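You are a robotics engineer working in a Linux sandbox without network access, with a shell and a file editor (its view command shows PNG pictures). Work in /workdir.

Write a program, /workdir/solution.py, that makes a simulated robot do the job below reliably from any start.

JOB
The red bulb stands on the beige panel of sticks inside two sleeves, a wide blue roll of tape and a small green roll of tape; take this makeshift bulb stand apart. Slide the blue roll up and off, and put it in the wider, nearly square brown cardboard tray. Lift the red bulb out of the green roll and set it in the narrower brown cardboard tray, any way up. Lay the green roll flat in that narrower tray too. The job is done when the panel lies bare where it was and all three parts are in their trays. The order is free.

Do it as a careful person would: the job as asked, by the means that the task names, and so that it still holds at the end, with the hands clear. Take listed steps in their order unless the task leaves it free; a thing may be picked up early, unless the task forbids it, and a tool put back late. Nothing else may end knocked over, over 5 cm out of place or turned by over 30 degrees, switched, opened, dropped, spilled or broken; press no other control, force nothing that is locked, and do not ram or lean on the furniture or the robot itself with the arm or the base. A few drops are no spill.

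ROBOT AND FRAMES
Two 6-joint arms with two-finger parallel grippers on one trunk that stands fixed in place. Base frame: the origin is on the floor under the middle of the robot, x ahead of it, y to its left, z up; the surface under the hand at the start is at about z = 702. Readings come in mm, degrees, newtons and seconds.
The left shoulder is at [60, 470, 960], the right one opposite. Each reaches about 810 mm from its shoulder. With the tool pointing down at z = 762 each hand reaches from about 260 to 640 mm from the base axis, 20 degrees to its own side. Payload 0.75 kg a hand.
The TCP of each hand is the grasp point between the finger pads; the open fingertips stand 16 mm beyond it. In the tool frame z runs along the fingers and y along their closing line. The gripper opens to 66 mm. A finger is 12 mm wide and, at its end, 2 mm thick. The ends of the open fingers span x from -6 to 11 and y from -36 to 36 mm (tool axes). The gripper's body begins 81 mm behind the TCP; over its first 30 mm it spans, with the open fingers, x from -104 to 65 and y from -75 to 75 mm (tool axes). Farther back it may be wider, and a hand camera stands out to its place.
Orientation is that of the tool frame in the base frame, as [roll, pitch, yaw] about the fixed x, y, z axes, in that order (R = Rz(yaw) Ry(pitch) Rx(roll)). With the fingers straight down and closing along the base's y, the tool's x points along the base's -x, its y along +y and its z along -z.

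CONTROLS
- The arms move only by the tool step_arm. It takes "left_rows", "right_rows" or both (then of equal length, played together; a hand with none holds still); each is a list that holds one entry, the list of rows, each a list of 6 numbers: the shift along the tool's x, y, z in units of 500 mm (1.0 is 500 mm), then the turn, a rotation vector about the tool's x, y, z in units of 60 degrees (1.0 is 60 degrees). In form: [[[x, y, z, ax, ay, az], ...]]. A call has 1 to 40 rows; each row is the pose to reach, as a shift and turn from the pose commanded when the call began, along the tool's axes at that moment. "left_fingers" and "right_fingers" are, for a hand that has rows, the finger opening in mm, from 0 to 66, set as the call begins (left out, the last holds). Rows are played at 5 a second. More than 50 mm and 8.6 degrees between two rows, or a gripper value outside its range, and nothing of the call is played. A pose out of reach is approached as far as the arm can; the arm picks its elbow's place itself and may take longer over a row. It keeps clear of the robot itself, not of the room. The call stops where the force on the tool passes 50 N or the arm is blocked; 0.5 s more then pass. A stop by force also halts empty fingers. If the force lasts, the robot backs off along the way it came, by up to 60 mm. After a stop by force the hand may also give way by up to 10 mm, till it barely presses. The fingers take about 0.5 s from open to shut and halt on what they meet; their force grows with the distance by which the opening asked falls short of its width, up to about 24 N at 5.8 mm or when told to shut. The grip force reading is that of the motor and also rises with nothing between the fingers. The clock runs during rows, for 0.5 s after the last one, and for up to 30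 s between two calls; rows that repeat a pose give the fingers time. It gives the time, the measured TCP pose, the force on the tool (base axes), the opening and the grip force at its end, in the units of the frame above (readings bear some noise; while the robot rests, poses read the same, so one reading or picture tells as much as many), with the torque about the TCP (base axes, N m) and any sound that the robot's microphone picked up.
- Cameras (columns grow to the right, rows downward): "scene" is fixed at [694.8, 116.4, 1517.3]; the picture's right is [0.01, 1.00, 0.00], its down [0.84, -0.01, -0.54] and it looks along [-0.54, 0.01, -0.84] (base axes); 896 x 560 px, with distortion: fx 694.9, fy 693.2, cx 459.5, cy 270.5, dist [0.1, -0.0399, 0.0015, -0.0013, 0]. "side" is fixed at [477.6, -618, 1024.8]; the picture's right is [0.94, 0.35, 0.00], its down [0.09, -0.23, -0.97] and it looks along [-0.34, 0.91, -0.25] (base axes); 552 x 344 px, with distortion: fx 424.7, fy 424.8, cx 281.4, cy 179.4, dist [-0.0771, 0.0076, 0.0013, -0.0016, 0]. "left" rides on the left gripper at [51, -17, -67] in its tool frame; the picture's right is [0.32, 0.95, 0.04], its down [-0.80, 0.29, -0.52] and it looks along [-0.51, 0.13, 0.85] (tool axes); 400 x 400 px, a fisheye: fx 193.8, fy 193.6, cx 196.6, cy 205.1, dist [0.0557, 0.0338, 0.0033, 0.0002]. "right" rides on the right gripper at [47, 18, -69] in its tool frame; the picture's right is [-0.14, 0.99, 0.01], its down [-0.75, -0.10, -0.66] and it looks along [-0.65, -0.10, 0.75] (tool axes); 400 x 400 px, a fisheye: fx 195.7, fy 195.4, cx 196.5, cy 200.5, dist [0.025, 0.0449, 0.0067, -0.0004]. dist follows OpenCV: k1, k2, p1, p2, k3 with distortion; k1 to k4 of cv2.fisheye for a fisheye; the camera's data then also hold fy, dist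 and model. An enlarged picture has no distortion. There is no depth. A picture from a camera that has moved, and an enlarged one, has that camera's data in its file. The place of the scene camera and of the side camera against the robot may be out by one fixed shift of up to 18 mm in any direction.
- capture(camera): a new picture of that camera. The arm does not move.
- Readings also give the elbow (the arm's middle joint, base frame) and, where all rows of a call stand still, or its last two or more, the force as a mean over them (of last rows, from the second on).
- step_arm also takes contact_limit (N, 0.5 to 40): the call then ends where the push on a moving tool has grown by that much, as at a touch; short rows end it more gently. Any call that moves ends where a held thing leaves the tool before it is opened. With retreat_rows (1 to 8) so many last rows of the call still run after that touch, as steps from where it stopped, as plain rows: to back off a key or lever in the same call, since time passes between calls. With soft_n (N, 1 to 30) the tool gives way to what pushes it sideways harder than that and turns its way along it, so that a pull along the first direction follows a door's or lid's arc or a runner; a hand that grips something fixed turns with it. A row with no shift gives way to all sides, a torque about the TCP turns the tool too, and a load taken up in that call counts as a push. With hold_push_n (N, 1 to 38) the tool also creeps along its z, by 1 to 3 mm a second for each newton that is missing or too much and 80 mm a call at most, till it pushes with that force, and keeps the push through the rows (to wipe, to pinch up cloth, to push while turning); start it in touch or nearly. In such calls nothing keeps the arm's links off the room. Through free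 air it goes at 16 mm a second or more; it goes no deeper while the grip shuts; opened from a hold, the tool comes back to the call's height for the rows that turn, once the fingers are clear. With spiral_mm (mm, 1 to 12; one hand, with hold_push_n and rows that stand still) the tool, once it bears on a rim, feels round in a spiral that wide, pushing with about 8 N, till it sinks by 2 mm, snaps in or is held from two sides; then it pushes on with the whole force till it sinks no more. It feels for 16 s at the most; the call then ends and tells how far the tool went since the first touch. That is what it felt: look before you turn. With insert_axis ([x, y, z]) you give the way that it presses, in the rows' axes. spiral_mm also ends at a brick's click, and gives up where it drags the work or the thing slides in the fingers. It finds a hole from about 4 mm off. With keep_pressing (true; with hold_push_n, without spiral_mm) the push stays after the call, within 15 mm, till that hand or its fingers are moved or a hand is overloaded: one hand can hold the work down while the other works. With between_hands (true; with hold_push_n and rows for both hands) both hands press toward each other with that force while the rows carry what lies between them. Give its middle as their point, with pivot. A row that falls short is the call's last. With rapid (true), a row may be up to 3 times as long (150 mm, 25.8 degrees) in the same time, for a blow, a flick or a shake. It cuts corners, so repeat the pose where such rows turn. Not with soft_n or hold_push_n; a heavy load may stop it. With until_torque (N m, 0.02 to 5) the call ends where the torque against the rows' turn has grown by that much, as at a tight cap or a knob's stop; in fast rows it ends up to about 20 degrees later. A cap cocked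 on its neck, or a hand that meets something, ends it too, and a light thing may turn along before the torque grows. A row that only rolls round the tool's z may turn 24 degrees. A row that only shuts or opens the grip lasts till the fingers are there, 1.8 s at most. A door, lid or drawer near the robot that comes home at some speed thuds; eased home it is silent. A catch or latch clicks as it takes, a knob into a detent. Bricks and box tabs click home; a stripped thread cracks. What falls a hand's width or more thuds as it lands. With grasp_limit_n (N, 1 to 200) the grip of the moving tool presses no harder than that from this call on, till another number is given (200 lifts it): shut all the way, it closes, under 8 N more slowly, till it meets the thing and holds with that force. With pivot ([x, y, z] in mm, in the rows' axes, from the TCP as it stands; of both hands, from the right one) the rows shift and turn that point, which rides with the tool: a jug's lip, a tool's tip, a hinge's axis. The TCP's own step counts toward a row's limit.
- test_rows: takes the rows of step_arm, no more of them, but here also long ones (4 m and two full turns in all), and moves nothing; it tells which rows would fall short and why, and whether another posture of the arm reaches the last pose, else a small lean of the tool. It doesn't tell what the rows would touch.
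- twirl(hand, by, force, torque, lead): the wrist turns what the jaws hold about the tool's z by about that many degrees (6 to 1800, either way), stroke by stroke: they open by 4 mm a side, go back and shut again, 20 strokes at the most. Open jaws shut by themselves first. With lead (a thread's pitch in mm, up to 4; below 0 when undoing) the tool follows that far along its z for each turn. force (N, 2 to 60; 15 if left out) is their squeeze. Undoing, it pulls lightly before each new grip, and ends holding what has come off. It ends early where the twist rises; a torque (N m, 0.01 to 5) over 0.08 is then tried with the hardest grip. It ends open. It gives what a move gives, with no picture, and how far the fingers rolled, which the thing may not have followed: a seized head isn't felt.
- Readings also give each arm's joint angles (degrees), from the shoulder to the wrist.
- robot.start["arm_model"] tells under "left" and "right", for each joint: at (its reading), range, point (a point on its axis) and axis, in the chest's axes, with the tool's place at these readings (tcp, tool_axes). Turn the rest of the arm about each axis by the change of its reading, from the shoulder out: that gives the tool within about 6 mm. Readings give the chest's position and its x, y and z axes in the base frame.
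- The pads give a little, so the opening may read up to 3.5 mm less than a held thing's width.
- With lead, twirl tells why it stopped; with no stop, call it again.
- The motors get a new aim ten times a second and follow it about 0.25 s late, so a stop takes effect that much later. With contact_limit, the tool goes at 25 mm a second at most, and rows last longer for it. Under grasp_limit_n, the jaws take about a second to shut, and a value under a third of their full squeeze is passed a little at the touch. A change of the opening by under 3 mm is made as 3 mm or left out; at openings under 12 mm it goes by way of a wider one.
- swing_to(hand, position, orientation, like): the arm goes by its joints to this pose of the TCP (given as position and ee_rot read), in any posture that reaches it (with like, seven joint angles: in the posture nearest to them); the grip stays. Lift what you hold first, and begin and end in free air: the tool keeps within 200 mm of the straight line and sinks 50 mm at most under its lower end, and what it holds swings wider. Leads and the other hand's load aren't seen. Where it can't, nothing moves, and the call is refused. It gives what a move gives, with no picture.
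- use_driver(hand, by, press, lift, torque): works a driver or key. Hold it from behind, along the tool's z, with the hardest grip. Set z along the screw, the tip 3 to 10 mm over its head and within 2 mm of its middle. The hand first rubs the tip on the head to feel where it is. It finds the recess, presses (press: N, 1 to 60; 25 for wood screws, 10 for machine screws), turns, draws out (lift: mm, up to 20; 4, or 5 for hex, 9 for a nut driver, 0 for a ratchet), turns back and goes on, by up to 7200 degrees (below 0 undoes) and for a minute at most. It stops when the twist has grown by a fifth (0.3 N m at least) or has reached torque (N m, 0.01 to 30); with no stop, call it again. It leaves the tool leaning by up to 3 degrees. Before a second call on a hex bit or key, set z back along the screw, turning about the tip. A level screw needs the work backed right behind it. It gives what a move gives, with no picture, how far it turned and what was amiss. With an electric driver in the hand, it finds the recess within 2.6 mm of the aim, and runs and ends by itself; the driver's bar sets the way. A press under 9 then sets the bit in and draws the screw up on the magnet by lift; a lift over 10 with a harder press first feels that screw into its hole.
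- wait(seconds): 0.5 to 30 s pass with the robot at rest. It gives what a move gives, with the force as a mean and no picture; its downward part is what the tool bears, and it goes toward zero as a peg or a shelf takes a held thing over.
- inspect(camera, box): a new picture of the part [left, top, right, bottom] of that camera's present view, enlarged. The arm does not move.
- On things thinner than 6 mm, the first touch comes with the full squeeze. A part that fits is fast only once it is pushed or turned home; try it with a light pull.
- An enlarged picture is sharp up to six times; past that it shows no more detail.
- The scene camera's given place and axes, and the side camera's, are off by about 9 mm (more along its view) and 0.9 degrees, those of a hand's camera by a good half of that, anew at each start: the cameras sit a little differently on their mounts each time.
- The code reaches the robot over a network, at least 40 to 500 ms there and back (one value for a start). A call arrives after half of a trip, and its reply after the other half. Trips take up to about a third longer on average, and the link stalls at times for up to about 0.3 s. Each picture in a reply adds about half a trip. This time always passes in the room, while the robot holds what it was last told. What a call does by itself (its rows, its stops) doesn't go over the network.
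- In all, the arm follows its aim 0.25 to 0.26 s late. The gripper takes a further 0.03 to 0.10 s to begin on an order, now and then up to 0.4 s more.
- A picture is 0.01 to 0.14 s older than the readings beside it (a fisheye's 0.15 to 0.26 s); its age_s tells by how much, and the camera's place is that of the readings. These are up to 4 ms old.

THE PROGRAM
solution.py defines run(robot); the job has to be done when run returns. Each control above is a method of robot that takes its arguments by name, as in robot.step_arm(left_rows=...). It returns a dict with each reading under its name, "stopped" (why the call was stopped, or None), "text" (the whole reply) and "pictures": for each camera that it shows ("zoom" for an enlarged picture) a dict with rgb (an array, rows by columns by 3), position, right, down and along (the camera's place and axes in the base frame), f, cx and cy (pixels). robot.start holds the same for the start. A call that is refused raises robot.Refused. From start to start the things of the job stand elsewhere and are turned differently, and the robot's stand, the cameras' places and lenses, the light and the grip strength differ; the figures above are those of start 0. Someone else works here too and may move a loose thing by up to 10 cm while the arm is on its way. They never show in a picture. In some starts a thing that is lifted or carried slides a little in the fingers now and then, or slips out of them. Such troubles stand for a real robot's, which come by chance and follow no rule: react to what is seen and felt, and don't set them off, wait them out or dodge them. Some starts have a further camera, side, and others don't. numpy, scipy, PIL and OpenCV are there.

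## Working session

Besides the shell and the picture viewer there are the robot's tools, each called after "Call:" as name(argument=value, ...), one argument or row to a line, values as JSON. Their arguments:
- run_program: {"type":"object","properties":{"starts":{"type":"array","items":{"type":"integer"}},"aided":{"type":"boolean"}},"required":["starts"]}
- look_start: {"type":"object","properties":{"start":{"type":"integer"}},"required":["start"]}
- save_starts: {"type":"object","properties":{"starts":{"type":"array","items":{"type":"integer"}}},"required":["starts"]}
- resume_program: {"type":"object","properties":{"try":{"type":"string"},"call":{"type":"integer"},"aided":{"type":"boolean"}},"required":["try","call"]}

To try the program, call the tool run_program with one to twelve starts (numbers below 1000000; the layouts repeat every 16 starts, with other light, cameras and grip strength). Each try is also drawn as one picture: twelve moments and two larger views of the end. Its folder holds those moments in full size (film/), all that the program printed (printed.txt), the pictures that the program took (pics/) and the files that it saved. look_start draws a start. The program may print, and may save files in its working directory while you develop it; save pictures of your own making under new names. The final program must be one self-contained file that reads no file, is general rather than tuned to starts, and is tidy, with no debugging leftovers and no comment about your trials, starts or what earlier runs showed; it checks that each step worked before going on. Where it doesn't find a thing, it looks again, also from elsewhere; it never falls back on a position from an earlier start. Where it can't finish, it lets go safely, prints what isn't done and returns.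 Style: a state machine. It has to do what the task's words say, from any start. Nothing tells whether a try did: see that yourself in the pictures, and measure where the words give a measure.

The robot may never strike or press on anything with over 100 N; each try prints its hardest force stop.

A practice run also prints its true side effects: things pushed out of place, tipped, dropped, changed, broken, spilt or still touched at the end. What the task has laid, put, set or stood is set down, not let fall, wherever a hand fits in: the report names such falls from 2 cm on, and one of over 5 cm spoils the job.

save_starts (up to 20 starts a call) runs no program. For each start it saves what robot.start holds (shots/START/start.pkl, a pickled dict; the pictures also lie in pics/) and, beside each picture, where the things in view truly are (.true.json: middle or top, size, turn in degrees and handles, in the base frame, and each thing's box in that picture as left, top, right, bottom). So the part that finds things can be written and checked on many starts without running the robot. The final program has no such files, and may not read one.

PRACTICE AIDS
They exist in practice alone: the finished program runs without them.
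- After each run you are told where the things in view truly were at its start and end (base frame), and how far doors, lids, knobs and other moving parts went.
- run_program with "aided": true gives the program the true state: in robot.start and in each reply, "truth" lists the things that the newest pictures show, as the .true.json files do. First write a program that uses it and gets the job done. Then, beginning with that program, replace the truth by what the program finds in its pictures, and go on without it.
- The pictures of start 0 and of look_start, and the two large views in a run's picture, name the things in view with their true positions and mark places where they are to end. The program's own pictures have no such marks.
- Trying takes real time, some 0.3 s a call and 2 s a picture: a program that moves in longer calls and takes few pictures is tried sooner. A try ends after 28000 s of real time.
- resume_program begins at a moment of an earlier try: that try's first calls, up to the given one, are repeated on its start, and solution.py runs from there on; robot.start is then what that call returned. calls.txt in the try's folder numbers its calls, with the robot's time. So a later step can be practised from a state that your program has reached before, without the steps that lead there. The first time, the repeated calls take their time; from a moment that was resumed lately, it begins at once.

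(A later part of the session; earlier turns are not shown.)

Call:
run_program(
  starts=[200,201,202,203,204,205,206,207,208,209,210,211],
)

```text
start 200: the program ran to its end; ended at 290 s after 143 calls; force stops 0; side effects: none; picture: runs/027_start200/film.png
truly, at the start (base frame, mm): masking tape middle [468.0, 57.0, 758.0], turned -179.0 degrees; stick tray middle [515.0, -140.0, 751.0], turned -93.0 degrees; red night bulb middle [464.0, 57.0, 780.0], turned 33.0 degrees; bulb tray top [318.0, -66.0, 746.0], turned 93.0 degrees; insulating tape middle [468.0, 57.0, 755.0], turned 127.0 degrees; bulb tray middle [318.0, -66.0, 753.0], turned 93.0 degrees; stick panel middle [468.0, 57.0, 744.0], turned -93.0 degrees; popsicle stick middle [572.0, -99.0, 744.0], turned -121.0 degrees; popsicle stick middle [606.0, -268.0, 744.0], turned 46.0 degrees; popsicle stick middle [592.0, -313.0, 744.0], turned 15.0 degrees; popsicle stick middle [667.0, -189.0, 744.0], turned 168.0 degrees
truly, at the end (base frame, mm): masking tape middle [516.0, -147.0, 760.0], turned -170.0 degrees; stick tray middle [515.0, -140.0, 751.0], turned -93.0 degrees; red night bulb middle [315.0, -105.0, 765.0], turned 79.0 degrees; bulb tray top [318.0, -66.0, 746.0], turned 93.0 degrees; insulating tape middle [320.0, -28.0, 755.0], turned 120.0 degrees; wooden peg middle [539.0, -581.0, 748.0], turned -81.0 degrees; popsicle stick middle [582.0, 403.0, 744.0], turned 12.0 degrees; hot glue stick middle [593.0, -420.0, 752.0], turned -94.0 degrees; beige peg jaw middle [547.0, -577.0, 748.0], turned to -0.0 degrees (shut 0.0, open 19.0); hot glue stick middle [609.0, -423.0, 752.0], turned -92.0 degrees; refill tray middle [618.0, -424.0, 750.0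], turned -93.0 degrees; popsicle stick middle [592.0, -313.0, 744.0], turned 15.0 degrees; hot glue stick middle [625.0, -426.0, 752.0], turned -94.0 degrees; wooden peg middle [582.0, -592.0, 748.0], turned -101.0 degrees; brown peg jaw middle [591.0, -591.0, 748.0], turned to -0.0 degrees (shut 0.0, open 19.0); popsicle stick middle [634.0, 433.0, 744.0], turned 18.0 degrees
truly, parts that move: beige peg jaw turns from 0 (shut) to 19 (open) degrees: -0 at the start, -0 to -0 on the way, -0 at the end; brown peg jaw turns from 0 (shut) to 19 (open) degrees: -0 at the start, -0 to -0 on the way, -0 at the end
Done: the panel lies bare where it was, and all three parts lie in their trays.

start 201: the program ran to its end; ended at 225 s after 133 calls; force stops 0; side effects: none; picture: runs/027_start201/film.png
truly, at the start (base frame, mm): masking tape middle [429.0, 222.0, 798.0], turned 142.0 degrees; stick tray middle [513.0, 24.0, 790.0], turned -84.0 degrees; red night bulb middle [426.0, 225.0, 822.0], turned -8.0 degrees; bulb tray top [296.0, 135.0, 785.0], turned -83.0 degrees; insulating tape middle [429.0, 222.0, 795.0], turned -19.0 degrees; stick panel middle [429.0, 222.0, 783.0], turned -84.0 degrees; bulb tray middle [296.0, 135.0, 792.0], turned -83.0 degrees; popsicle stick middle [589.0, 470.0, 782.0], turned -55.0 degrees; popsicle stick middle [539.0, 563.0, 782.0], turned 9.0 degrees; stick offcut middle [632.0, 426.0, 782.0], turned -31.0 degrees; popsicle stick middle [510.0, 620.0, 782.0], turned 14.0 degrees; popsicle stick middle [551.0, -124.0, 782.0], turned 11.0 degrees; popsicle stick middle [604.0, 16.0, 782.0], turned -138.0 degrees; popsicle stick middle [525.0, 660.0, 782.0], turned 33.0 degrees; popsicle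 stick middle [499.0, 687.0, 782.0], turned 49.0 degrees
truly, at the end (base frame, mm): masking tape middle [512.0, 39.0, 799.0], turned 173.0 degrees; stick tray middle [513.0, 24.0, 790.0], turned -84.0 degrees; red night bulb middle [287.0, 172.0, 805.0], turned 18.0 degrees; bulb tray top [296.0, 135.0, 785.0], turned -83.0 degrees; insulating tape middle [301.0, 95.0, 795.0], turned -57.0 degrees; stick panel middle [429.0, 222.0, 783.0], turned -84.0 degrees; popsicle stick middle [539.0, 563.0, 782.0], turned 9.0 degrees; popsicle stick middle [510.0, 620.0, 782.0], turned 14.0 degrees; popsicle stick middle [589.0, 470.0, 782.0], turned -55.0 degrees; wooden peg middle [615.0, -432.0, 786.0], turned -72.0 degrees; popsicle stick middle [525.0, 660.0, 782.0], turned 33.0 degrees; beige peg jaw middle [622.0, -427.0, 786.0], turned to -0.0 degrees (shut 0.0, open 19.0); stick offcut middle [632.0, 426.0, 782.0], turned -31.0 degrees; popsicle stick middle [499.0, 687.0, 782.0], turned 49.0 degrees; bulb tray middle [296.0, 135.0, 792.0], turned -83.0 degrees; wooden peg middle [661.0, -435.0, 786.0], turned -92.0 degrees
truly, parts that move: beige peg jaw turns from 0 (shut) to 19 (open) degrees: -0 at the start, -0 to -0 on the way, -0 at the end; brown peg jaw turns from 0 (shut) to 19 (open) degrees: -0 at the start, -0 to -0 on the way, -0 at the end
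Done: the panel lies bare where it was, and all three parts lie in their trays.

start 202: the program ran to its end; ended at 235 s after 134 calls; force stops 0; side effects: none; picture: runs/027_start202/film.png
truly, at the start (base frame, mm): masking tape middle [437.0, 174.0, 797.0], turned 131.0 degrees; stick tray middle [506.0, -30.0, 788.0], turned -88.0 degrees; red night bulb middle [440.0, 173.0, 821.0], turned -81.0 degrees; bulb tray top [332.0, -97.0, 785.0], turned 57.0 degrees; insulating tape middle [437.0, 174.0, 794.0], turned -13.0 degrees; bulb tray middle [332.0, -97.0, 792.0], turned 57.0 degrees; stick panel middle [437.0, 174.0, 782.0], turned -88.0 degrees; popsicle stick middle [571.0, -186.0, 781.0], turned 38.0 degrees; popsicle stick middle [626.0, -214.0, 781.0], turned 16.0 degrees; popsicle stick middle [647.0, -52.0, 781.0], turned -175.0 degrees; hot glue stick middle [615.0, -319.0, 790.0], turned -89.0 degrees; hot glue stick middle [633.0, -321.0, 790.0], turned -87.0 degrees; stick offcut middle [589.0, 411.0, 781.0], turned -94.0 degrees; popsicle stick middle [705.0, 40.0, 781.0], turned 137.0 degrees; refill tray middle [642.0, -320.0, 789.0], turned -88.0 degrees
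truly, at the end (base frame, mm): masking tape middle [506.0, -15.0, 797.0], turned -101.0 degrees; stick tray middle [506.0, -30.0, 788.0], turned -88.0 degrees; red night bulb middle [310.0, -133.0, 804.0], turned -157.0 degrees; bulb tray top [332.0, -98.0, 785.0], turned 57.0 degrees; insulating tape middle [347.0, -68.0, 794.0], turned -13.0 degrees; wooden peg middle [575.0, -494.0, 785.0], turned -76.0 degrees; beige peg jaw middle [583.0, -490.0, 785.0], turned to -0.0 degrees (shut 0.0, open 19.0); popsicle stick middle [574.0, 512.0, 781.0], turned -45.0 degrees; stick panel middle [437.0, 174.0, 783.0], turned -88.0 degrees; popsicle stick middle [524.0, 646.0, 781.0], turned -1.0 degrees; wooden peg middle [622.0, -501.0, 785.0], turned -96.0 degrees; hot glue stick middle [615.0, -319.0, 790.0], turned -89.0 degrees; brown peg jaw middle [630.0, -500.0, 785.0], turned to -0.0 degrees (shut 0.0, open 19.0); popsicle stick middle [638.0, 452.0, 781.0], turned -4.0 degrees; hot glue stick middle [633.0, -321.0, 790.0], turned -87.0 degrees; refill tray middle [642.0, -320.0, 789.0], turned -88.0 degrees
truly, parts that move: beige peg jaw turns from 0 (shut) to 19 (open) degrees: -0 at the start, -0 to -0 on the way, -0 at the end; brown peg jaw turns from 0 (shut) to 19 (open) degrees: -0 at the start, -0 to -0 on the way, -0 at the end
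Done: the panel lies bare where it was, and all three parts lie in their trays.

start 203: the program ran to its end; ended at 266 s after 144 calls; force stops 0; side effects: none; picture: runs/027_start203/film.png
truly, at the start (base frame, mm): masking tape middle [327.0, 144.0, 722.0], turned -104.0 degrees; stick tray middle [487.0, 36.0, 715.0], turned -51.0 degrees; red night bulb middle [327.0, 144.0, 743.0], turned -161.0 degrees; bulb tray top [395.0, -104.0, 711.0], turned -152.0 degrees; insulating tape middle [327.0, 144.0, 720.0], turned -115.0 degrees; stick panel middle [327.0, 144.0, 709.0], turned -51.0 degrees; bulb tray middle [395.0, -104.0, 717.0], turned -152.0 degrees; popsicle stick middle [254.0, 357.0, 708.0], turned -36.0 degrees; popsicle stick middle [567.0, 39.0, 708.0], turned -84.0 degrees; stick offcut middle [403.0, 405.0, 708.0], turned -17.0 degrees; popsicle stick middle [620.0, 124.0, 708.0], turned -141.0 degrees; popsicle stick middle [596.0, -61.0, 708.0], turned 73.0 degrees; popsicle stick middle [607.0, 248.0, 708.0], turned -144.0 degrees; lamp holder middle [639.0, 319.0, 733.0], turned 179.0 degrees; square-ended popsicle stick middle [640.0, 334.0, 733.0], turned 13.0 degrees; popsicle stick middle [294.0, 488.0, 708.0], turned 27.0 degrees
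truly, at the end (base frame, mm): masking tape middle [479.0, 44.0, 723.0], turned -106.0 degrees; stick tray middle [487.0, 34.0, 714.0], turned -51.0 degrees; red night bulb middle [361.0, -124.0, 729.0], turned -169.0 degrees; bulb tray top [396.0, -105.0, 711.0], turned -152.0 degrees; insulating tape middle [418.0, -92.0, 720.0], turned 28.0 degrees; popsicle stick middle [294.0, 488.0, 708.0], turned 27.0 degrees; stick offcut middle [403.0, 405.0, 708.0], turned -17.0 degrees; paint pot lid middle [286.0, 615.0, 755.0], turned -38.0 degrees; popsicle stick middle [254.0, 357.0, 708.0], turned -36.0 degrees; paint pot middle [286.0, 615.0, 732.0], turned -38.0 degrees; popsicle stick middle [199.0, 514.0, 708.0], turned 62.0 degrees; popsicle stick middle [170.0, 494.0, 708.0], turned 66.0 degrees; popsicle stick middle [148.0, 540.0, 708.0], turned 47.0 degrees; square stick frame middle [575.0, 488.0, 709.0], turned -69.0 degrees; paint pot lid middle [208.0, 718.0, 755.0], turned -45.0 degrees; rinsing cup middle [303.0, 733.0, 748.0], turned -51.0 degrees
truly, parts that move: wire stand turns from 0 (shut) to 50 (open) degrees: 0 at the start, 0 to 0 on the way, 0 at the end; glue gun switch turns from -10 (shut) to 10 (open) degrees: 10 at the start, 10 to 10 on the way, 10 at the end; glue gun trigger turns from 0 (shut) to 20 (open) degrees: -0 at the start, -0 to -0 on the way, -0 at the end
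Done: the panel lies bare where it was, and all three parts lie in their trays.

start 204: the program ran to its end; ended at 314 s after 169 calls; force stops 0; side effects: none; picture: runs/027_start204/film.png
truly, at the start (base frame, mm): masking tape middle [527.0, 140.0, 707.0], turned 71.0 degrees; stick tray middle [570.0, -48.0, 700.0], turned -94.0 degrees; red night bulb middle [527.0, 140.0, 728.0], turned 148.0 degrees; bulb tray top [400.0, -6.0, 696.0], turned 107.0 degrees; insulating tape middle [527.0, 140.0, 704.0], turned 117.0 degrees; bulb tray middle [400.0, -6.0, 702.0], turned 107.0 degrees; stick panel middle [527.0, 140.0, 694.0], turned -94.0 degrees; popsicle stick middle [617.0, -203.0, 693.0], turned -11.0 degrees; popsicle stick middle [639.0, -45.0, 693.0], turned -174.0 degrees
truly, at the end (base frame, mm): masking tape middle [570.0, -54.0, 709.0], turned 105.0 degrees; stick tray middle [570.0, -48.0, 700.0], turned -94.0 degrees; red night bulb middle [409.0, -48.0, 714.0], turned 66.0 degrees; bulb tray top [402.0, -11.0, 696.0], turned 106.0 degrees; insulating tape middle [394.0, 18.0, 704.0], turned 78.0 degrees; wooden peg middle [590.0, -466.0, 697.0], turned -82.0 degrees; beige peg jaw middle [598.0, -463.0, 697.0], turned to -0.0 degrees (shut 0.0, open 19.0); wooden peg middle [631.0, -477.0, 697.0], turned -102.0 degrees
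truly, parts that move: beige peg jaw turns from 0 (shut) to 19 (open) degrees: -0 at the start, -0 to -0 on the way, -0 at the end; wire stand turns from 0 (shut) to 50 (open) degrees: 0 at the start, 0 to 0 on the way, 0 at the end
Done: the panel lies bare where it was, and all three parts lie in their trays.

start 205: the program ran to its end; ended at 402 s after 191 calls; force stops 0; side effects: none; picture: runs/027_start205/film.png
truly, at the start (base frame, mm): masking tape middle [544.0, 88.0, 752.0], turned 19.0 degrees; stick tray middle [574.0, -110.0, 743.0], turned -97.0 degrees; red night bulb middle [539.0, 88.0, 774.0], turned 69.0 degrees; bulb tray top [395.0, -191.0, 740.0], turned 95.0 degrees; insulating tape middle [539.0, 88.0, 749.0], turned -123.0 degrees; bulb tray middle [395.0, -191.0, 747.0], turned 95.0 degrees; stick panel middle [539.0, 88.0, 738.0], turned -97.0 degrees; popsicle stick middle [649.0, -247.0, 737.0], turned -8.0 degrees; popsicle stick middle [681.0, -93.0, 737.0], turned -135.0 degrees; popsicle stick middle [675.0, -304.0, 737.0], turned 0.0 degrees; hot glue stick middle [634.0, -392.0, 745.0], turned -98.0 degrees; popsicle stick middle [721.0, -182.0, 737.0], turned 143.0 degrees; hot glue stick middle [650.0, -396.0, 745.0], turned -96.0 degrees; refill tray middle [659.0, -397.0, 744.0], turned -97.0 degrees; hot glue stick middle [666.0, -399.0, 745.0], turned -98.0 degrees; hot glue stick middle [683.0, -398.0, 745.0], turned -96.0 degrees
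truly, at the end (base frame, mm): masking tape middle [575.0, -117.0, 752.0], turned 68.0 degrees; stick tray middle [574.0, -110.0, 743.0], turned -97.0 degrees; red night bulb middle [393.0, -156.0, 759.0], turned -125.0 degrees; bulb tray top [396.0, -194.0, 740.0], turned 95.0 degrees; insulating tape middle [403.0, -229.0, 749.0], turned -100.0 degrees; bulb tray middle [396.0, -194.0, 747.0], turned 95.0 degrees; wooden peg middle [572.0, -547.0, 741.0], turned -85.0 degrees; beige peg jaw middle [580.0, -544.0, 741.0], turned to -0.0 degrees (shut 0.0, open 19.0); hot glue stick middle [634.0, -392.0, 745.0], turned -98.0 degrees; wooden peg middle [614.0, -561.0, 741.0], turned -105.0 degrees; brown peg jaw middle [623.0, -560.0, 741.0], turned to -0.0 degrees (shut 0.0, open 19.0); hot glue stick middle [650.0, -396.0, 745.0], turned -96.0 degrees; refill tray middle [659.0, -397.0, 744.0], turned -97.0 degrees; hot glue stick middle [666.0, -399.0, 745.0], turned -98.0 degrees; hot glue stick middle [683.0, -398.0, 745.0], turned -96.0 degrees
truly, parts that move: beige peg jaw turns from 0 (shut) to 19 (open) degrees: -0 at the start, -0 to -0 on the way, -0 at the end; brown peg jaw turns from 0 (shut) to 19 (open) degrees: -0 at the start, -0 to -0 on the way, -0 at the end
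Done: the panel lies bare where it was, and all three parts lie in their trays.

start 206: the program ran to its end; ended at 220 s after 132 calls; force stops 0; side effects: none; picture: runs/027_start206/film.png
truly, at the start (base frame, mm): masking tape middle [383.0, 185.0, 726.0], turned 76.0 degrees; stick tray middle [443.0, -3.0, 718.0], turned -89.0 degrees; red night bulb middle [381.0, 181.0, 747.0], turned 93.0 degrees; bulb tray top [309.0, -64.0, 714.0], turned -94.0 degrees; insulating tape middle [383.0, 185.0, 723.0], turned -34.0 degrees; bulb tray middle [309.0, -64.0, 721.0], turned -94.0 degrees; stick panel middle [383.0, 185.0, 712.0], turned -89.0 degrees; popsicle stick middle [502.0, -57.0, 711.0], turned -92.0 degrees; popsicle stick middle [554.0, -98.0, 711.0], turned 65.0 degrees; popsicle stick middle [540.0, 388.0, 711.0], turned -31.0 degrees; hot glue stick middle [539.0, -267.0, 719.0], turned -90.0 degrees; popsicle stick middle [596.0, -181.0, 711.0], turned -12.0 degrees; hot glue stick middle [555.0, -269.0, 719.0], turned -88.0 degrees; stick offcut middle [557.0, 443.0, 711.0], turned -57.0 degrees; refill tray middle [564.0, -269.0, 718.0], turned -89.0 degrees; hot glue stick middle [571.0, -270.0, 719.0], turned -90.0 degrees
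truly, at the end (base frame, mm): masking tape middle [444.0, 8.0, 727.0], turned 100.0 degrees; stick tray middle [445.0, -5.0, 718.0], turned -89.0 degrees; red night bulb middle [306.0, -106.0, 732.0], turned 49.0 degrees; bulb tray top [311.0, -67.0, 714.0], turned -94.0 degrees; insulating tape middle [317.0, -38.0, 723.0], turned 15.0 degrees; wooden peg middle [500.0, -426.0, 715.0], turned -77.0 degrees; beige peg jaw middle [507.0, -423.0, 715.0], turned to -0.0 degrees (shut 0.0, open 19.0); popsicle stick middle [509.0, 484.0, 711.0], turned 18.0 degrees; wooden peg middle [543.0, -434.0, 715.0], turned -97.0 degrees; popsicle stick middle [540.0, 388.0, 711.0], turned -31.0 degrees; brown peg jaw middle [551.0, -432.0, 715.0], turned to -0.0 degrees (shut 0.0, open 19.0); popsicle stick middle [486.0, 589.0, 711.0], turned 46.0 degrees; stick offcut middle [557.0, 443.0, 711.0], turned -57.0 degrees; popsicle stick middle [554.0, 527.0, 711.0], turned -10.0 degrees; stick panel middle [383.0, 187.0, 712.0], turned -89.0 degrees; hot glue stick middle [539.0, -267.0, 719.0], turned -90.0 degrees
truly, parts that move: beige peg jaw turns from 0 (shut) to 19 (open) degrees: -0 at the start, -0 to -0 on the way, -0 at the end; brown peg jaw turns from 0 (shut) to 19 (open) degrees: -0 at the start, -0 to -0 on the way, -0 at the end; glue gun switch turns from -10 (shut) to 10 (open) degrees: 10 at the start, 10 to 10 on the way, 10 at the end
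Done: the panel lies bare where it was, and all three parts lie in their trays.

start 207: the program ran to its end; ended at 250 s after 118 calls; force stops 0; side effects: none; picture: runs/027_start207/film.png
truly, at the start (base frame, mm): masking tape middle [404.0, 187.0, 757.0], turned 160.0 degrees; stick tray middle [475.0, 4.0, 749.0], turned -86.0 degrees; red night bulb middle [404.0, 194.0, 779.0], turned -103.0 degrees; bulb tray top [305.0, -55.0, 745.0], turned 68.0 degrees; insulating tape middle [404.0, 194.0, 754.0], turned 65.0 degrees; bulb tray middle [305.0, -55.0, 752.0], turned 68.0 degrees; popsicle stick middle [486.0, 429.0, 742.0], turned 10.0 degrees; stick offcut middle [607.0, 375.0, 742.0], turned 7.0 degrees; popsicle stick middle [530.0, 468.0, 742.0], turned -29.0 degrees; stick panel middle [404.0, 194.0, 743.0], turned -86.0 degrees; popsicle stick middle [506.0, 530.0, 742.0], turned 38.0 degrees; popsicle stick middle [568.0, -121.0, 742.0], turned 67.0 degrees; popsicle stick middle [576.0, -3.0, 742.0], turned 180.0 degrees; popsicle stick middle [504.0, 587.0, 742.0], turned -7.0 degrees; popsicle stick middle [614.0, -168.0, 742.0], turned -9.0 degrees; popsicle stick middle [637.0, -50.0, 742.0], turned -179.0 degrees
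truly, at the end (base frame, mm): masking tape middle [476.0, 10.0, 758.0], turned -69.0 degrees; stick tray middle [478.0, 2.0, 749.0], turned -86.0 degrees; red night bulb middle [324.0, -22.0, 763.0], turned -97.0 degrees; bulb tray top [307.0, -56.0, 745.0], turned 68.0 degrees; insulating tape middle [300.0, -88.0, 754.0], turned 129.0 degrees; popsicle stick middle [486.0, 429.0, 742.0], turned 10.0 degrees; popsicle stick middle [506.0, 530.0, 742.0], turned 38.0 degrees; popsicle stick middle [530.0, 468.0, 742.0], turned -29.0 degrees; wooden peg middle [555.0, -432.0, 746.0], turned -74.0 degrees; popsicle stick middle [504.0, 587.0, 742.0], turned -7.0 degrees; beige peg jaw middle [562.0, -427.0, 746.0], turned to -0.0 degrees (shut 0.0, open 19.0); stick panel middle [404.0, 194.0, 743.0], turned -86.0 degrees; wooden peg middle [600.0, -437.0, 746.0], turned -94.0 degrees; brown peg jaw middle [608.0, -435.0, 746.0], turned to -0.0 degrees (shut 0.0, open 19.0); stick offcut middle [607.0, 375.0, 742.0], turned 7.0 degrees; hot glue stick middle [588.0, -265.0, 750.0], turned -87.0 degrees
truly, parts that move: beige peg jaw turns from 0 (shut) to 19 (open) degrees: -0 at the start, -0 to -0 on the way, -0 at the end; wire stand turns from 0 (shut) to 50 (open) degrees: 0 at the start, 0 to 0 on the way, 0 at the end; brown peg jaw turns from 0 (shut) to 19 (open) degrees: -0 at the start, -0 to -0 on the way, -0 at the end
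Done: the panel lies bare where it was, and all three parts lie in their trays.

start 208: the program ran to its end; ended at 253 s after 134 calls; force stops 0; side effects: none; picture: runs/027_start208/film.png
truly, at the start (base frame, mm): masking tape middle [362.0, 169.0, 717.0], turned 69.0 degrees; stick tray middle [422.0, -14.0, 709.0], turned -89.0 degrees; red night bulb middle [362.0, 169.0, 738.0], turned -75.0 degrees; bulb tray top [258.0, 7.0, 706.0], turned -98.0 degrees; insulating tape middle [362.0, 169.0, 714.0], turned 165.0 degrees; bulb tray middle [258.0, 7.0, 712.0], turned -98.0 degrees; popsicle stick middle [529.0, -54.0, 703.0], turned 157.0 degrees; stick panel middle [362.0, 169.0, 704.0], turned -89.0 degrees; popsicle stick middle [540.0, -144.0, 703.0], turned -13.0 degrees; popsicle stick middle [533.0, -191.0, 703.0], turned -2.0 degrees; popsicle stick middle [563.0, -3.0, 703.0], turned -126.0 degrees; popsicle stick middle [453.0, 416.0, 703.0], turned -32.0 degrees; hot glue stick middle [517.0, -273.0, 711.0], turned -90.0 degrees; hot glue stick middle [533.0, -274.0, 711.0], turned -88.0 degrees; popsicle stick middle [520.0, 442.0, 703.0], turned -6.0 degrees; refill tray middle [541.0, -274.0, 709.0], turned -89.0 degrees
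truly, at the end (base frame, mm): masking tape middle [421.0, -1.0, 718.0], turned 111.0 degrees; stick tray middle [422.0, -14.0, 709.0], turned -89.0 degrees; red night bulb middle [264.0, 47.0, 723.0], turned 43.0 degrees; bulb tray top [257.0, 9.0, 706.0], turned -98.0 degrees; insulating tape middle [256.0, -27.0, 715.0], turned -166.0 degrees; popsicle stick middle [453.0, 416.0, 703.0], turned -32.0 degrees; wooden peg middle [479.0, -429.0, 707.0], turned -77.0 degrees; beige peg jaw middle [486.0, -425.0, 707.0], turned to -0.0 degrees (shut 0.0, open 19.0); popsicle stick middle [481.0, 502.0, 703.0], turned -60.0 degrees; wooden peg middle [521.0, -435.0, 707.0], turned -97.0 degrees; brown peg jaw middle [529.0, -434.0, 707.0], turned to -0.0 degrees (shut 0.0, open 19.0); popsicle stick middle [520.0, 442.0, 703.0], turned -6.0 degrees; hot glue stick middle [517.0, -273.0, 711.0], turned -90.0 degrees; popsicle stick middle [511.0, 572.0, 703.0], turned 9.0 degrees; hot glue stick middle [533.0, -274.0, 711.0], turned -88.0 degrees; hot glue stick middle [549.0, -276.0, 711.0], turned -90.0 degrees
truly, parts that move: beige peg jaw turns from 0 (shut) to 19 (open) degrees: -0 at the start, -0 to -0 on the way, -0 at the end; brown peg jaw turns from 0 (shut) to 19 (open) degrees: -0 at the start, -0 to -0 on the way, -0 at the end; glue gun switch turns from -10 (shut) to 10 (open) degrees: 10 at the start, 10 to 10 on the way, 10 at the end
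Done: the panel lies bare where it was, and all three parts lie in their trays.

start 209: the program ran to its end; ended at 236 s after 130 calls; force stops 0; side effects: none; picture: runs/027_start209/film.png
truly, at the start (base frame, mm): masking tape middle [398.0, 100.0, 744.0], turned 57.0 degrees; stick tray middle [464.0, -84.0, 735.0], turned -86.0 degrees; red night bulb middle [394.0, 106.0, 766.0], turned 166.0 degrees; bulb tray top [292.0, -146.0, 732.0], turned -100.0 degrees; insulating tape middle [394.0, 106.0, 741.0], turned 166.0 degrees; stick panel middle [394.0, 106.0, 730.0], turned -86.0 degrees; bulb tray middle [292.0, -146.0, 739.0], turned -100.0 degrees; popsicle stick middle [557.0, -99.0, 729.0], turned -103.0 degrees; popsicle stick middle [523.0, -239.0, 729.0], turned 11.0 degrees; popsicle stick middle [644.0, -118.0, 729.0], turned -135.0 degrees; popsicle stick middle [626.0, -251.0, 729.0], turned 11.0 degrees; hot glue stick middle [574.0, -352.0, 737.0], turned -87.0 degrees
truly, at the end (base frame, mm): masking tape middle [465.0, -84.0, 744.0], turned 46.0 degrees; stick tray middle [465.0, -84.0, 735.0], turned -86.0 degrees; red night bulb middle [281.0, -185.0, 751.0], turned 113.0 degrees; bulb tray top [287.0, -148.0, 732.0], turned -100.0 degrees; insulating tape middle [299.0, -114.0, 741.0], turned -124.0 degrees; popsicle stick middle [474.0, 478.0, 729.0], turned -45.0 degrees; popsicle stick middle [519.0, 425.0, 729.0], turned -21.0 degrees; popsicle stick middle [522.0, 399.0, 729.0], turned -32.0 degrees; wooden peg middle [541.0, -517.0, 734.0], turned -74.0 degrees; popsicle stick middle [538.0, 520.0, 729.0], turned 15.0 degrees; beige peg jaw middle [548.0, -512.0, 734.0], turned to -0.0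 degrees (shut 0.0, open 19.0); hot glue stick middle [574.0, -352.0, 737.0], turned -87.0 degrees; hot glue stick middle [591.0, -353.0, 737.0], turned -85.0 degrees; wooden peg middle [585.0, -522.0, 734.0], turned -94.0 degrees; paint pot lid middle [600.0, 601.0, 778.0], turned -50.0 degrees; popsicle stick middle [594.0, 496.0, 729.0], turned 44.0 degrees
truly, parts that move: beige peg jaw turns from 0 (shut) to 19 (open) degrees: -0 at the start, -0 to -0 on the way, -0 at the end; brown peg jaw turns from 0 (shut) to 19 (open) degrees: -0 at the start, -0 to -0 on the way, -0 at the end
Done: the panel lies bare where it was, and all three parts lie in their trays.

start 210: the program ran to its end; ended at 263 s after 135 calls; force stops 0; side effects: none; picture: runs/027_start210/film.png
truly, at the start (base frame, mm): masking tape middle [524.0, 166.0, 819.0], turned 122.0 degrees; stick tray middle [579.0, -46.0, 811.0], turned -92.0 degrees; red night bulb middle [524.0, 166.0, 843.0], turned 137.0 degrees; bulb tray top [401.0, -38.0, 806.0], turned 117.0 degrees; insulating tape middle [524.0, 166.0, 815.0], turned 55.0 degrees; bulb tray middle [401.0, -38.0, 814.0], turned 117.0 degrees; stick panel middle [524.0, 166.0, 804.0], turned -92.0 degrees
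truly, at the end (base frame, mm): masking tape middle [582.0, -31.0, 821.0], turned -176.0 degrees; stick tray middle [581.0, -48.0, 811.0], turned -92.0 degrees; red night bulb middle [420.0, -77.0, 826.0], turned 68.0 degrees; bulb tray top [402.0, -39.0, 806.0], turned 117.0 degrees; insulating tape middle [378.0, -4.0, 816.0], turned 68.0 degrees; wooden peg middle [617.0, -521.0, 807.0], turned -80.0 degrees; beige peg jaw middle [625.0, -517.0, 807.0], turned to -0.0 degrees (shut 0.0, open 19.0); stick panel middle [523.0, 166.0, 804.0], turned -92.0 degrees; popsicle stick middle [662.0, 407.0, 803.0], turned -32.0 degrees; hot glue stick middle [670.0, -346.0, 812.0], turned -93.0 degrees; wooden peg middle [664.0, -532.0, 807.0], turned -100.0 degrees; popsicle stick middle [670.0, 478.0, 803.0], turned 23.0 degrees; brown peg jaw middle [673.0, -530.0, 807.0], turned to -0.0 degrees (shut 0.0, open 19.0); hot glue stick middle [688.0, -349.0, 812.0], turned -91.0 degrees; refill tray middle [698.0, -349.0, 810.0], turned -92.0 degrees; hot glue stick middle [706.0, -352.0, 812.0], turned -93.0 degrees
truly, parts that move: beige peg jaw turns from 0 (shut) to 19 (open) degrees: -0 at the start, -0 to -0 on the way, -0 at the end; brown peg jaw turns from 0 (shut) to 19 (open) degrees: -0 at the start, -0 to -0 on the way, -0 at the end; wire stand turns from 0 (shut) to 50 (open) degrees: 0 at the start, 0 to 0 on the way, 0 at the end; glue gun switch turns from -10 (shut) to 10 (open) degrees: 10 at the start, 10 to 10 on the way, 10 at the end
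Done: the panel lies bare where it was, and all three parts lie in their trays.

start 211: the program ran to its end; ended at 255 s after 139 calls; force stops 0; side effects: none; picture: runs/027_start211/film.png
truly, at the start (base frame, mm): masking tape middle [402.0, 83.0, 719.0], turned 34.0 degrees; stick tray middle [437.0, -111.0, 712.0], turned -95.0 degrees; red night bulb middle [396.0, 82.0, 740.0], turned -3.0 degrees; bulb tray top [274.0, -151.0, 708.0], turned -179.0 degrees; insulating tape middle [400.0, 78.0, 716.0], turned 113.0 degrees; popsicle stick middle [479.0, -283.0, 705.0], turned 58.0 degrees; popsicle stick middle [549.0, -261.0, 705.0], turned 27.0 degrees; bulb tray middle [274.0, -151.0, 714.0], turned -179.0 degrees; hot glue stick middle [501.0, -379.0, 713.0], turned -96.0 degrees; popsicle stick middle [511.0, -91.0, 705.0], turned -121.0 degrees; hot glue stick middle [516.0, -382.0, 713.0], turned -94.0 degrees; hot glue stick middle [532.0, -386.0, 713.0], turned -96.0 degrees; refill tray middle [525.0, -383.0, 711.0], turned -95.0 degrees; popsicle stick middle [578.0, -124.0, 705.0], turned -146.0 degrees; hot glue stick middle [548.0, -383.0, 713.0], turned -94.0 degrees; stick panel middle [400.0, 78.0, 706.0], turned -95.0 degrees
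truly, at the end (base frame, mm): masking tape middle [441.0, -96.0, 720.0], turned -10.0 degrees; stick tray middle [438.0, -110.0, 711.0], turned -95.0 degrees; red night bulb middle [310.0, -145.0, 726.0], turned 31.0 degrees; bulb tray top [276.0, -150.0, 708.0], turned -179.0 degrees; insulating tape middle [240.0, -154.0, 716.0], turned -127.0 degrees; wooden peg middle [445.0, -529.0, 709.0], turned -83.0 degrees; beige peg jaw middle [452.0, -526.0, 709.0], turned to -0.0 degrees (shut 0.0, open 19.0); hot glue stick middle [501.0, -379.0, 713.0], turned -96.0 degrees; hot glue stick middle [516.0, -382.0, 713.0], turned -94.0 degrees; wooden peg middle [485.0, -541.0, 709.0], turned -103.0 degrees; hot glue stick middle [532.0, -386.0, 713.0], turned -96.0 degrees; refill tray middle [525.0, -383.0, 711.0], turned -95.0 degrees; brown peg jaw middle [494.0, -540.0, 709.0], turned to -0.0 degrees (shut 0.0, open 19.0); popsicle stick middle [521.0, 439.0, 705.0], turned -33.0 degrees; popsicle stick middle [479.0, -283.0, 705.0], turned 58.0 degrees; hot glue stick middle [548.0, -383.0, 713.0], turned -94.0 degrees
truly, parts that move: beige peg jaw turns from 0 (shut) to 19 (open) degrees: -0 at the start, -0 to -0 on the way, -0 at the end; brown peg jaw turns from 0 (shut) to 19 (open) degrees: -0 at the start, -0 to -0 on the way, -0 at the end
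Done: the panel lies bare where it was, and all three parts lie in their trays.
```

```bash
cd /workdir && cmp solution.py dev/final_candidate.py && wc solution.py && ls runs | tail -20 && ls runs/027_start200 runs/027_start200/film
```

```text
 1603  9288 79735 solution.py
024_start0
024_start10
024_start5
024_start9
025_start0
025_start10
025_start9
026_start7
027_start200
027_start201
027_start202
027_start203
027_start204
027_start205
027_start206
027_start207
027_start208
027_start209
027_start210
027_start211
runs/027_start200:
calls.txt
film
film.png
pics
printed.txt
solution.py

runs/027_start200/film:
00_0s.png
01_12s.png
02_32s.png
03_54s.png
04_74s.png
05_92s.png
06_122s.png
07_147s.png
08_175s.png
09_207s.png
10_260s.png
11_290s.png
```

```bash
cd /workdir && python3 -c "
import glob
from PIL import Image, ImageDraw
ims=[]
for s in range(200,212):
    f=sorted(glob.glob(f'runs/027_start{s}/film/11_*.png'))[-1]
    im=Image.open(f).convert('RGB'); print(f,im.size)
    ims.append((s,im))
w,h=ims[0][1].size
for k in range(2):
    W=640;H=int(h*640/w)
    M=Image.new('RGB',(W*2,H*3))
    for i,(s,im) in enumerate(ims[k*6:k*6+6]):
        t=im.resize((W,H)); ImageDraw.Draw(t).text((5,5),str(s),fill=(255,255,0))
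        M.paste(t,((i%2)*W,(i//2)*H))
    M.save(f'dev/end_montage_{k}.png')
"

```

```text
runs/027_start200/film/11_290s.png (640, 400)
runs/027_start201/film/11_225s.png (640, 400)
runs/027_start202/film/11_235s.png (640, 400)
runs/027_start203/film/11_266s.png (640, 400)
runs/027_start204/film/11_314s.png (640, 400)
runs/027_start205/film/11_402s.png (640, 400)
runs/027_start206/film/11_220s.png (640, 400)
runs/027_start207/film/11_250s.png (640, 400)
runs/027_start208/film/11_253s.png (640, 400)
runs/027_start209/film/11_236s.png (640, 400)
runs/027_start210/film/11_263s.png (640, 400)
runs/027_start211/film/11_255s.png (640, 400)
```

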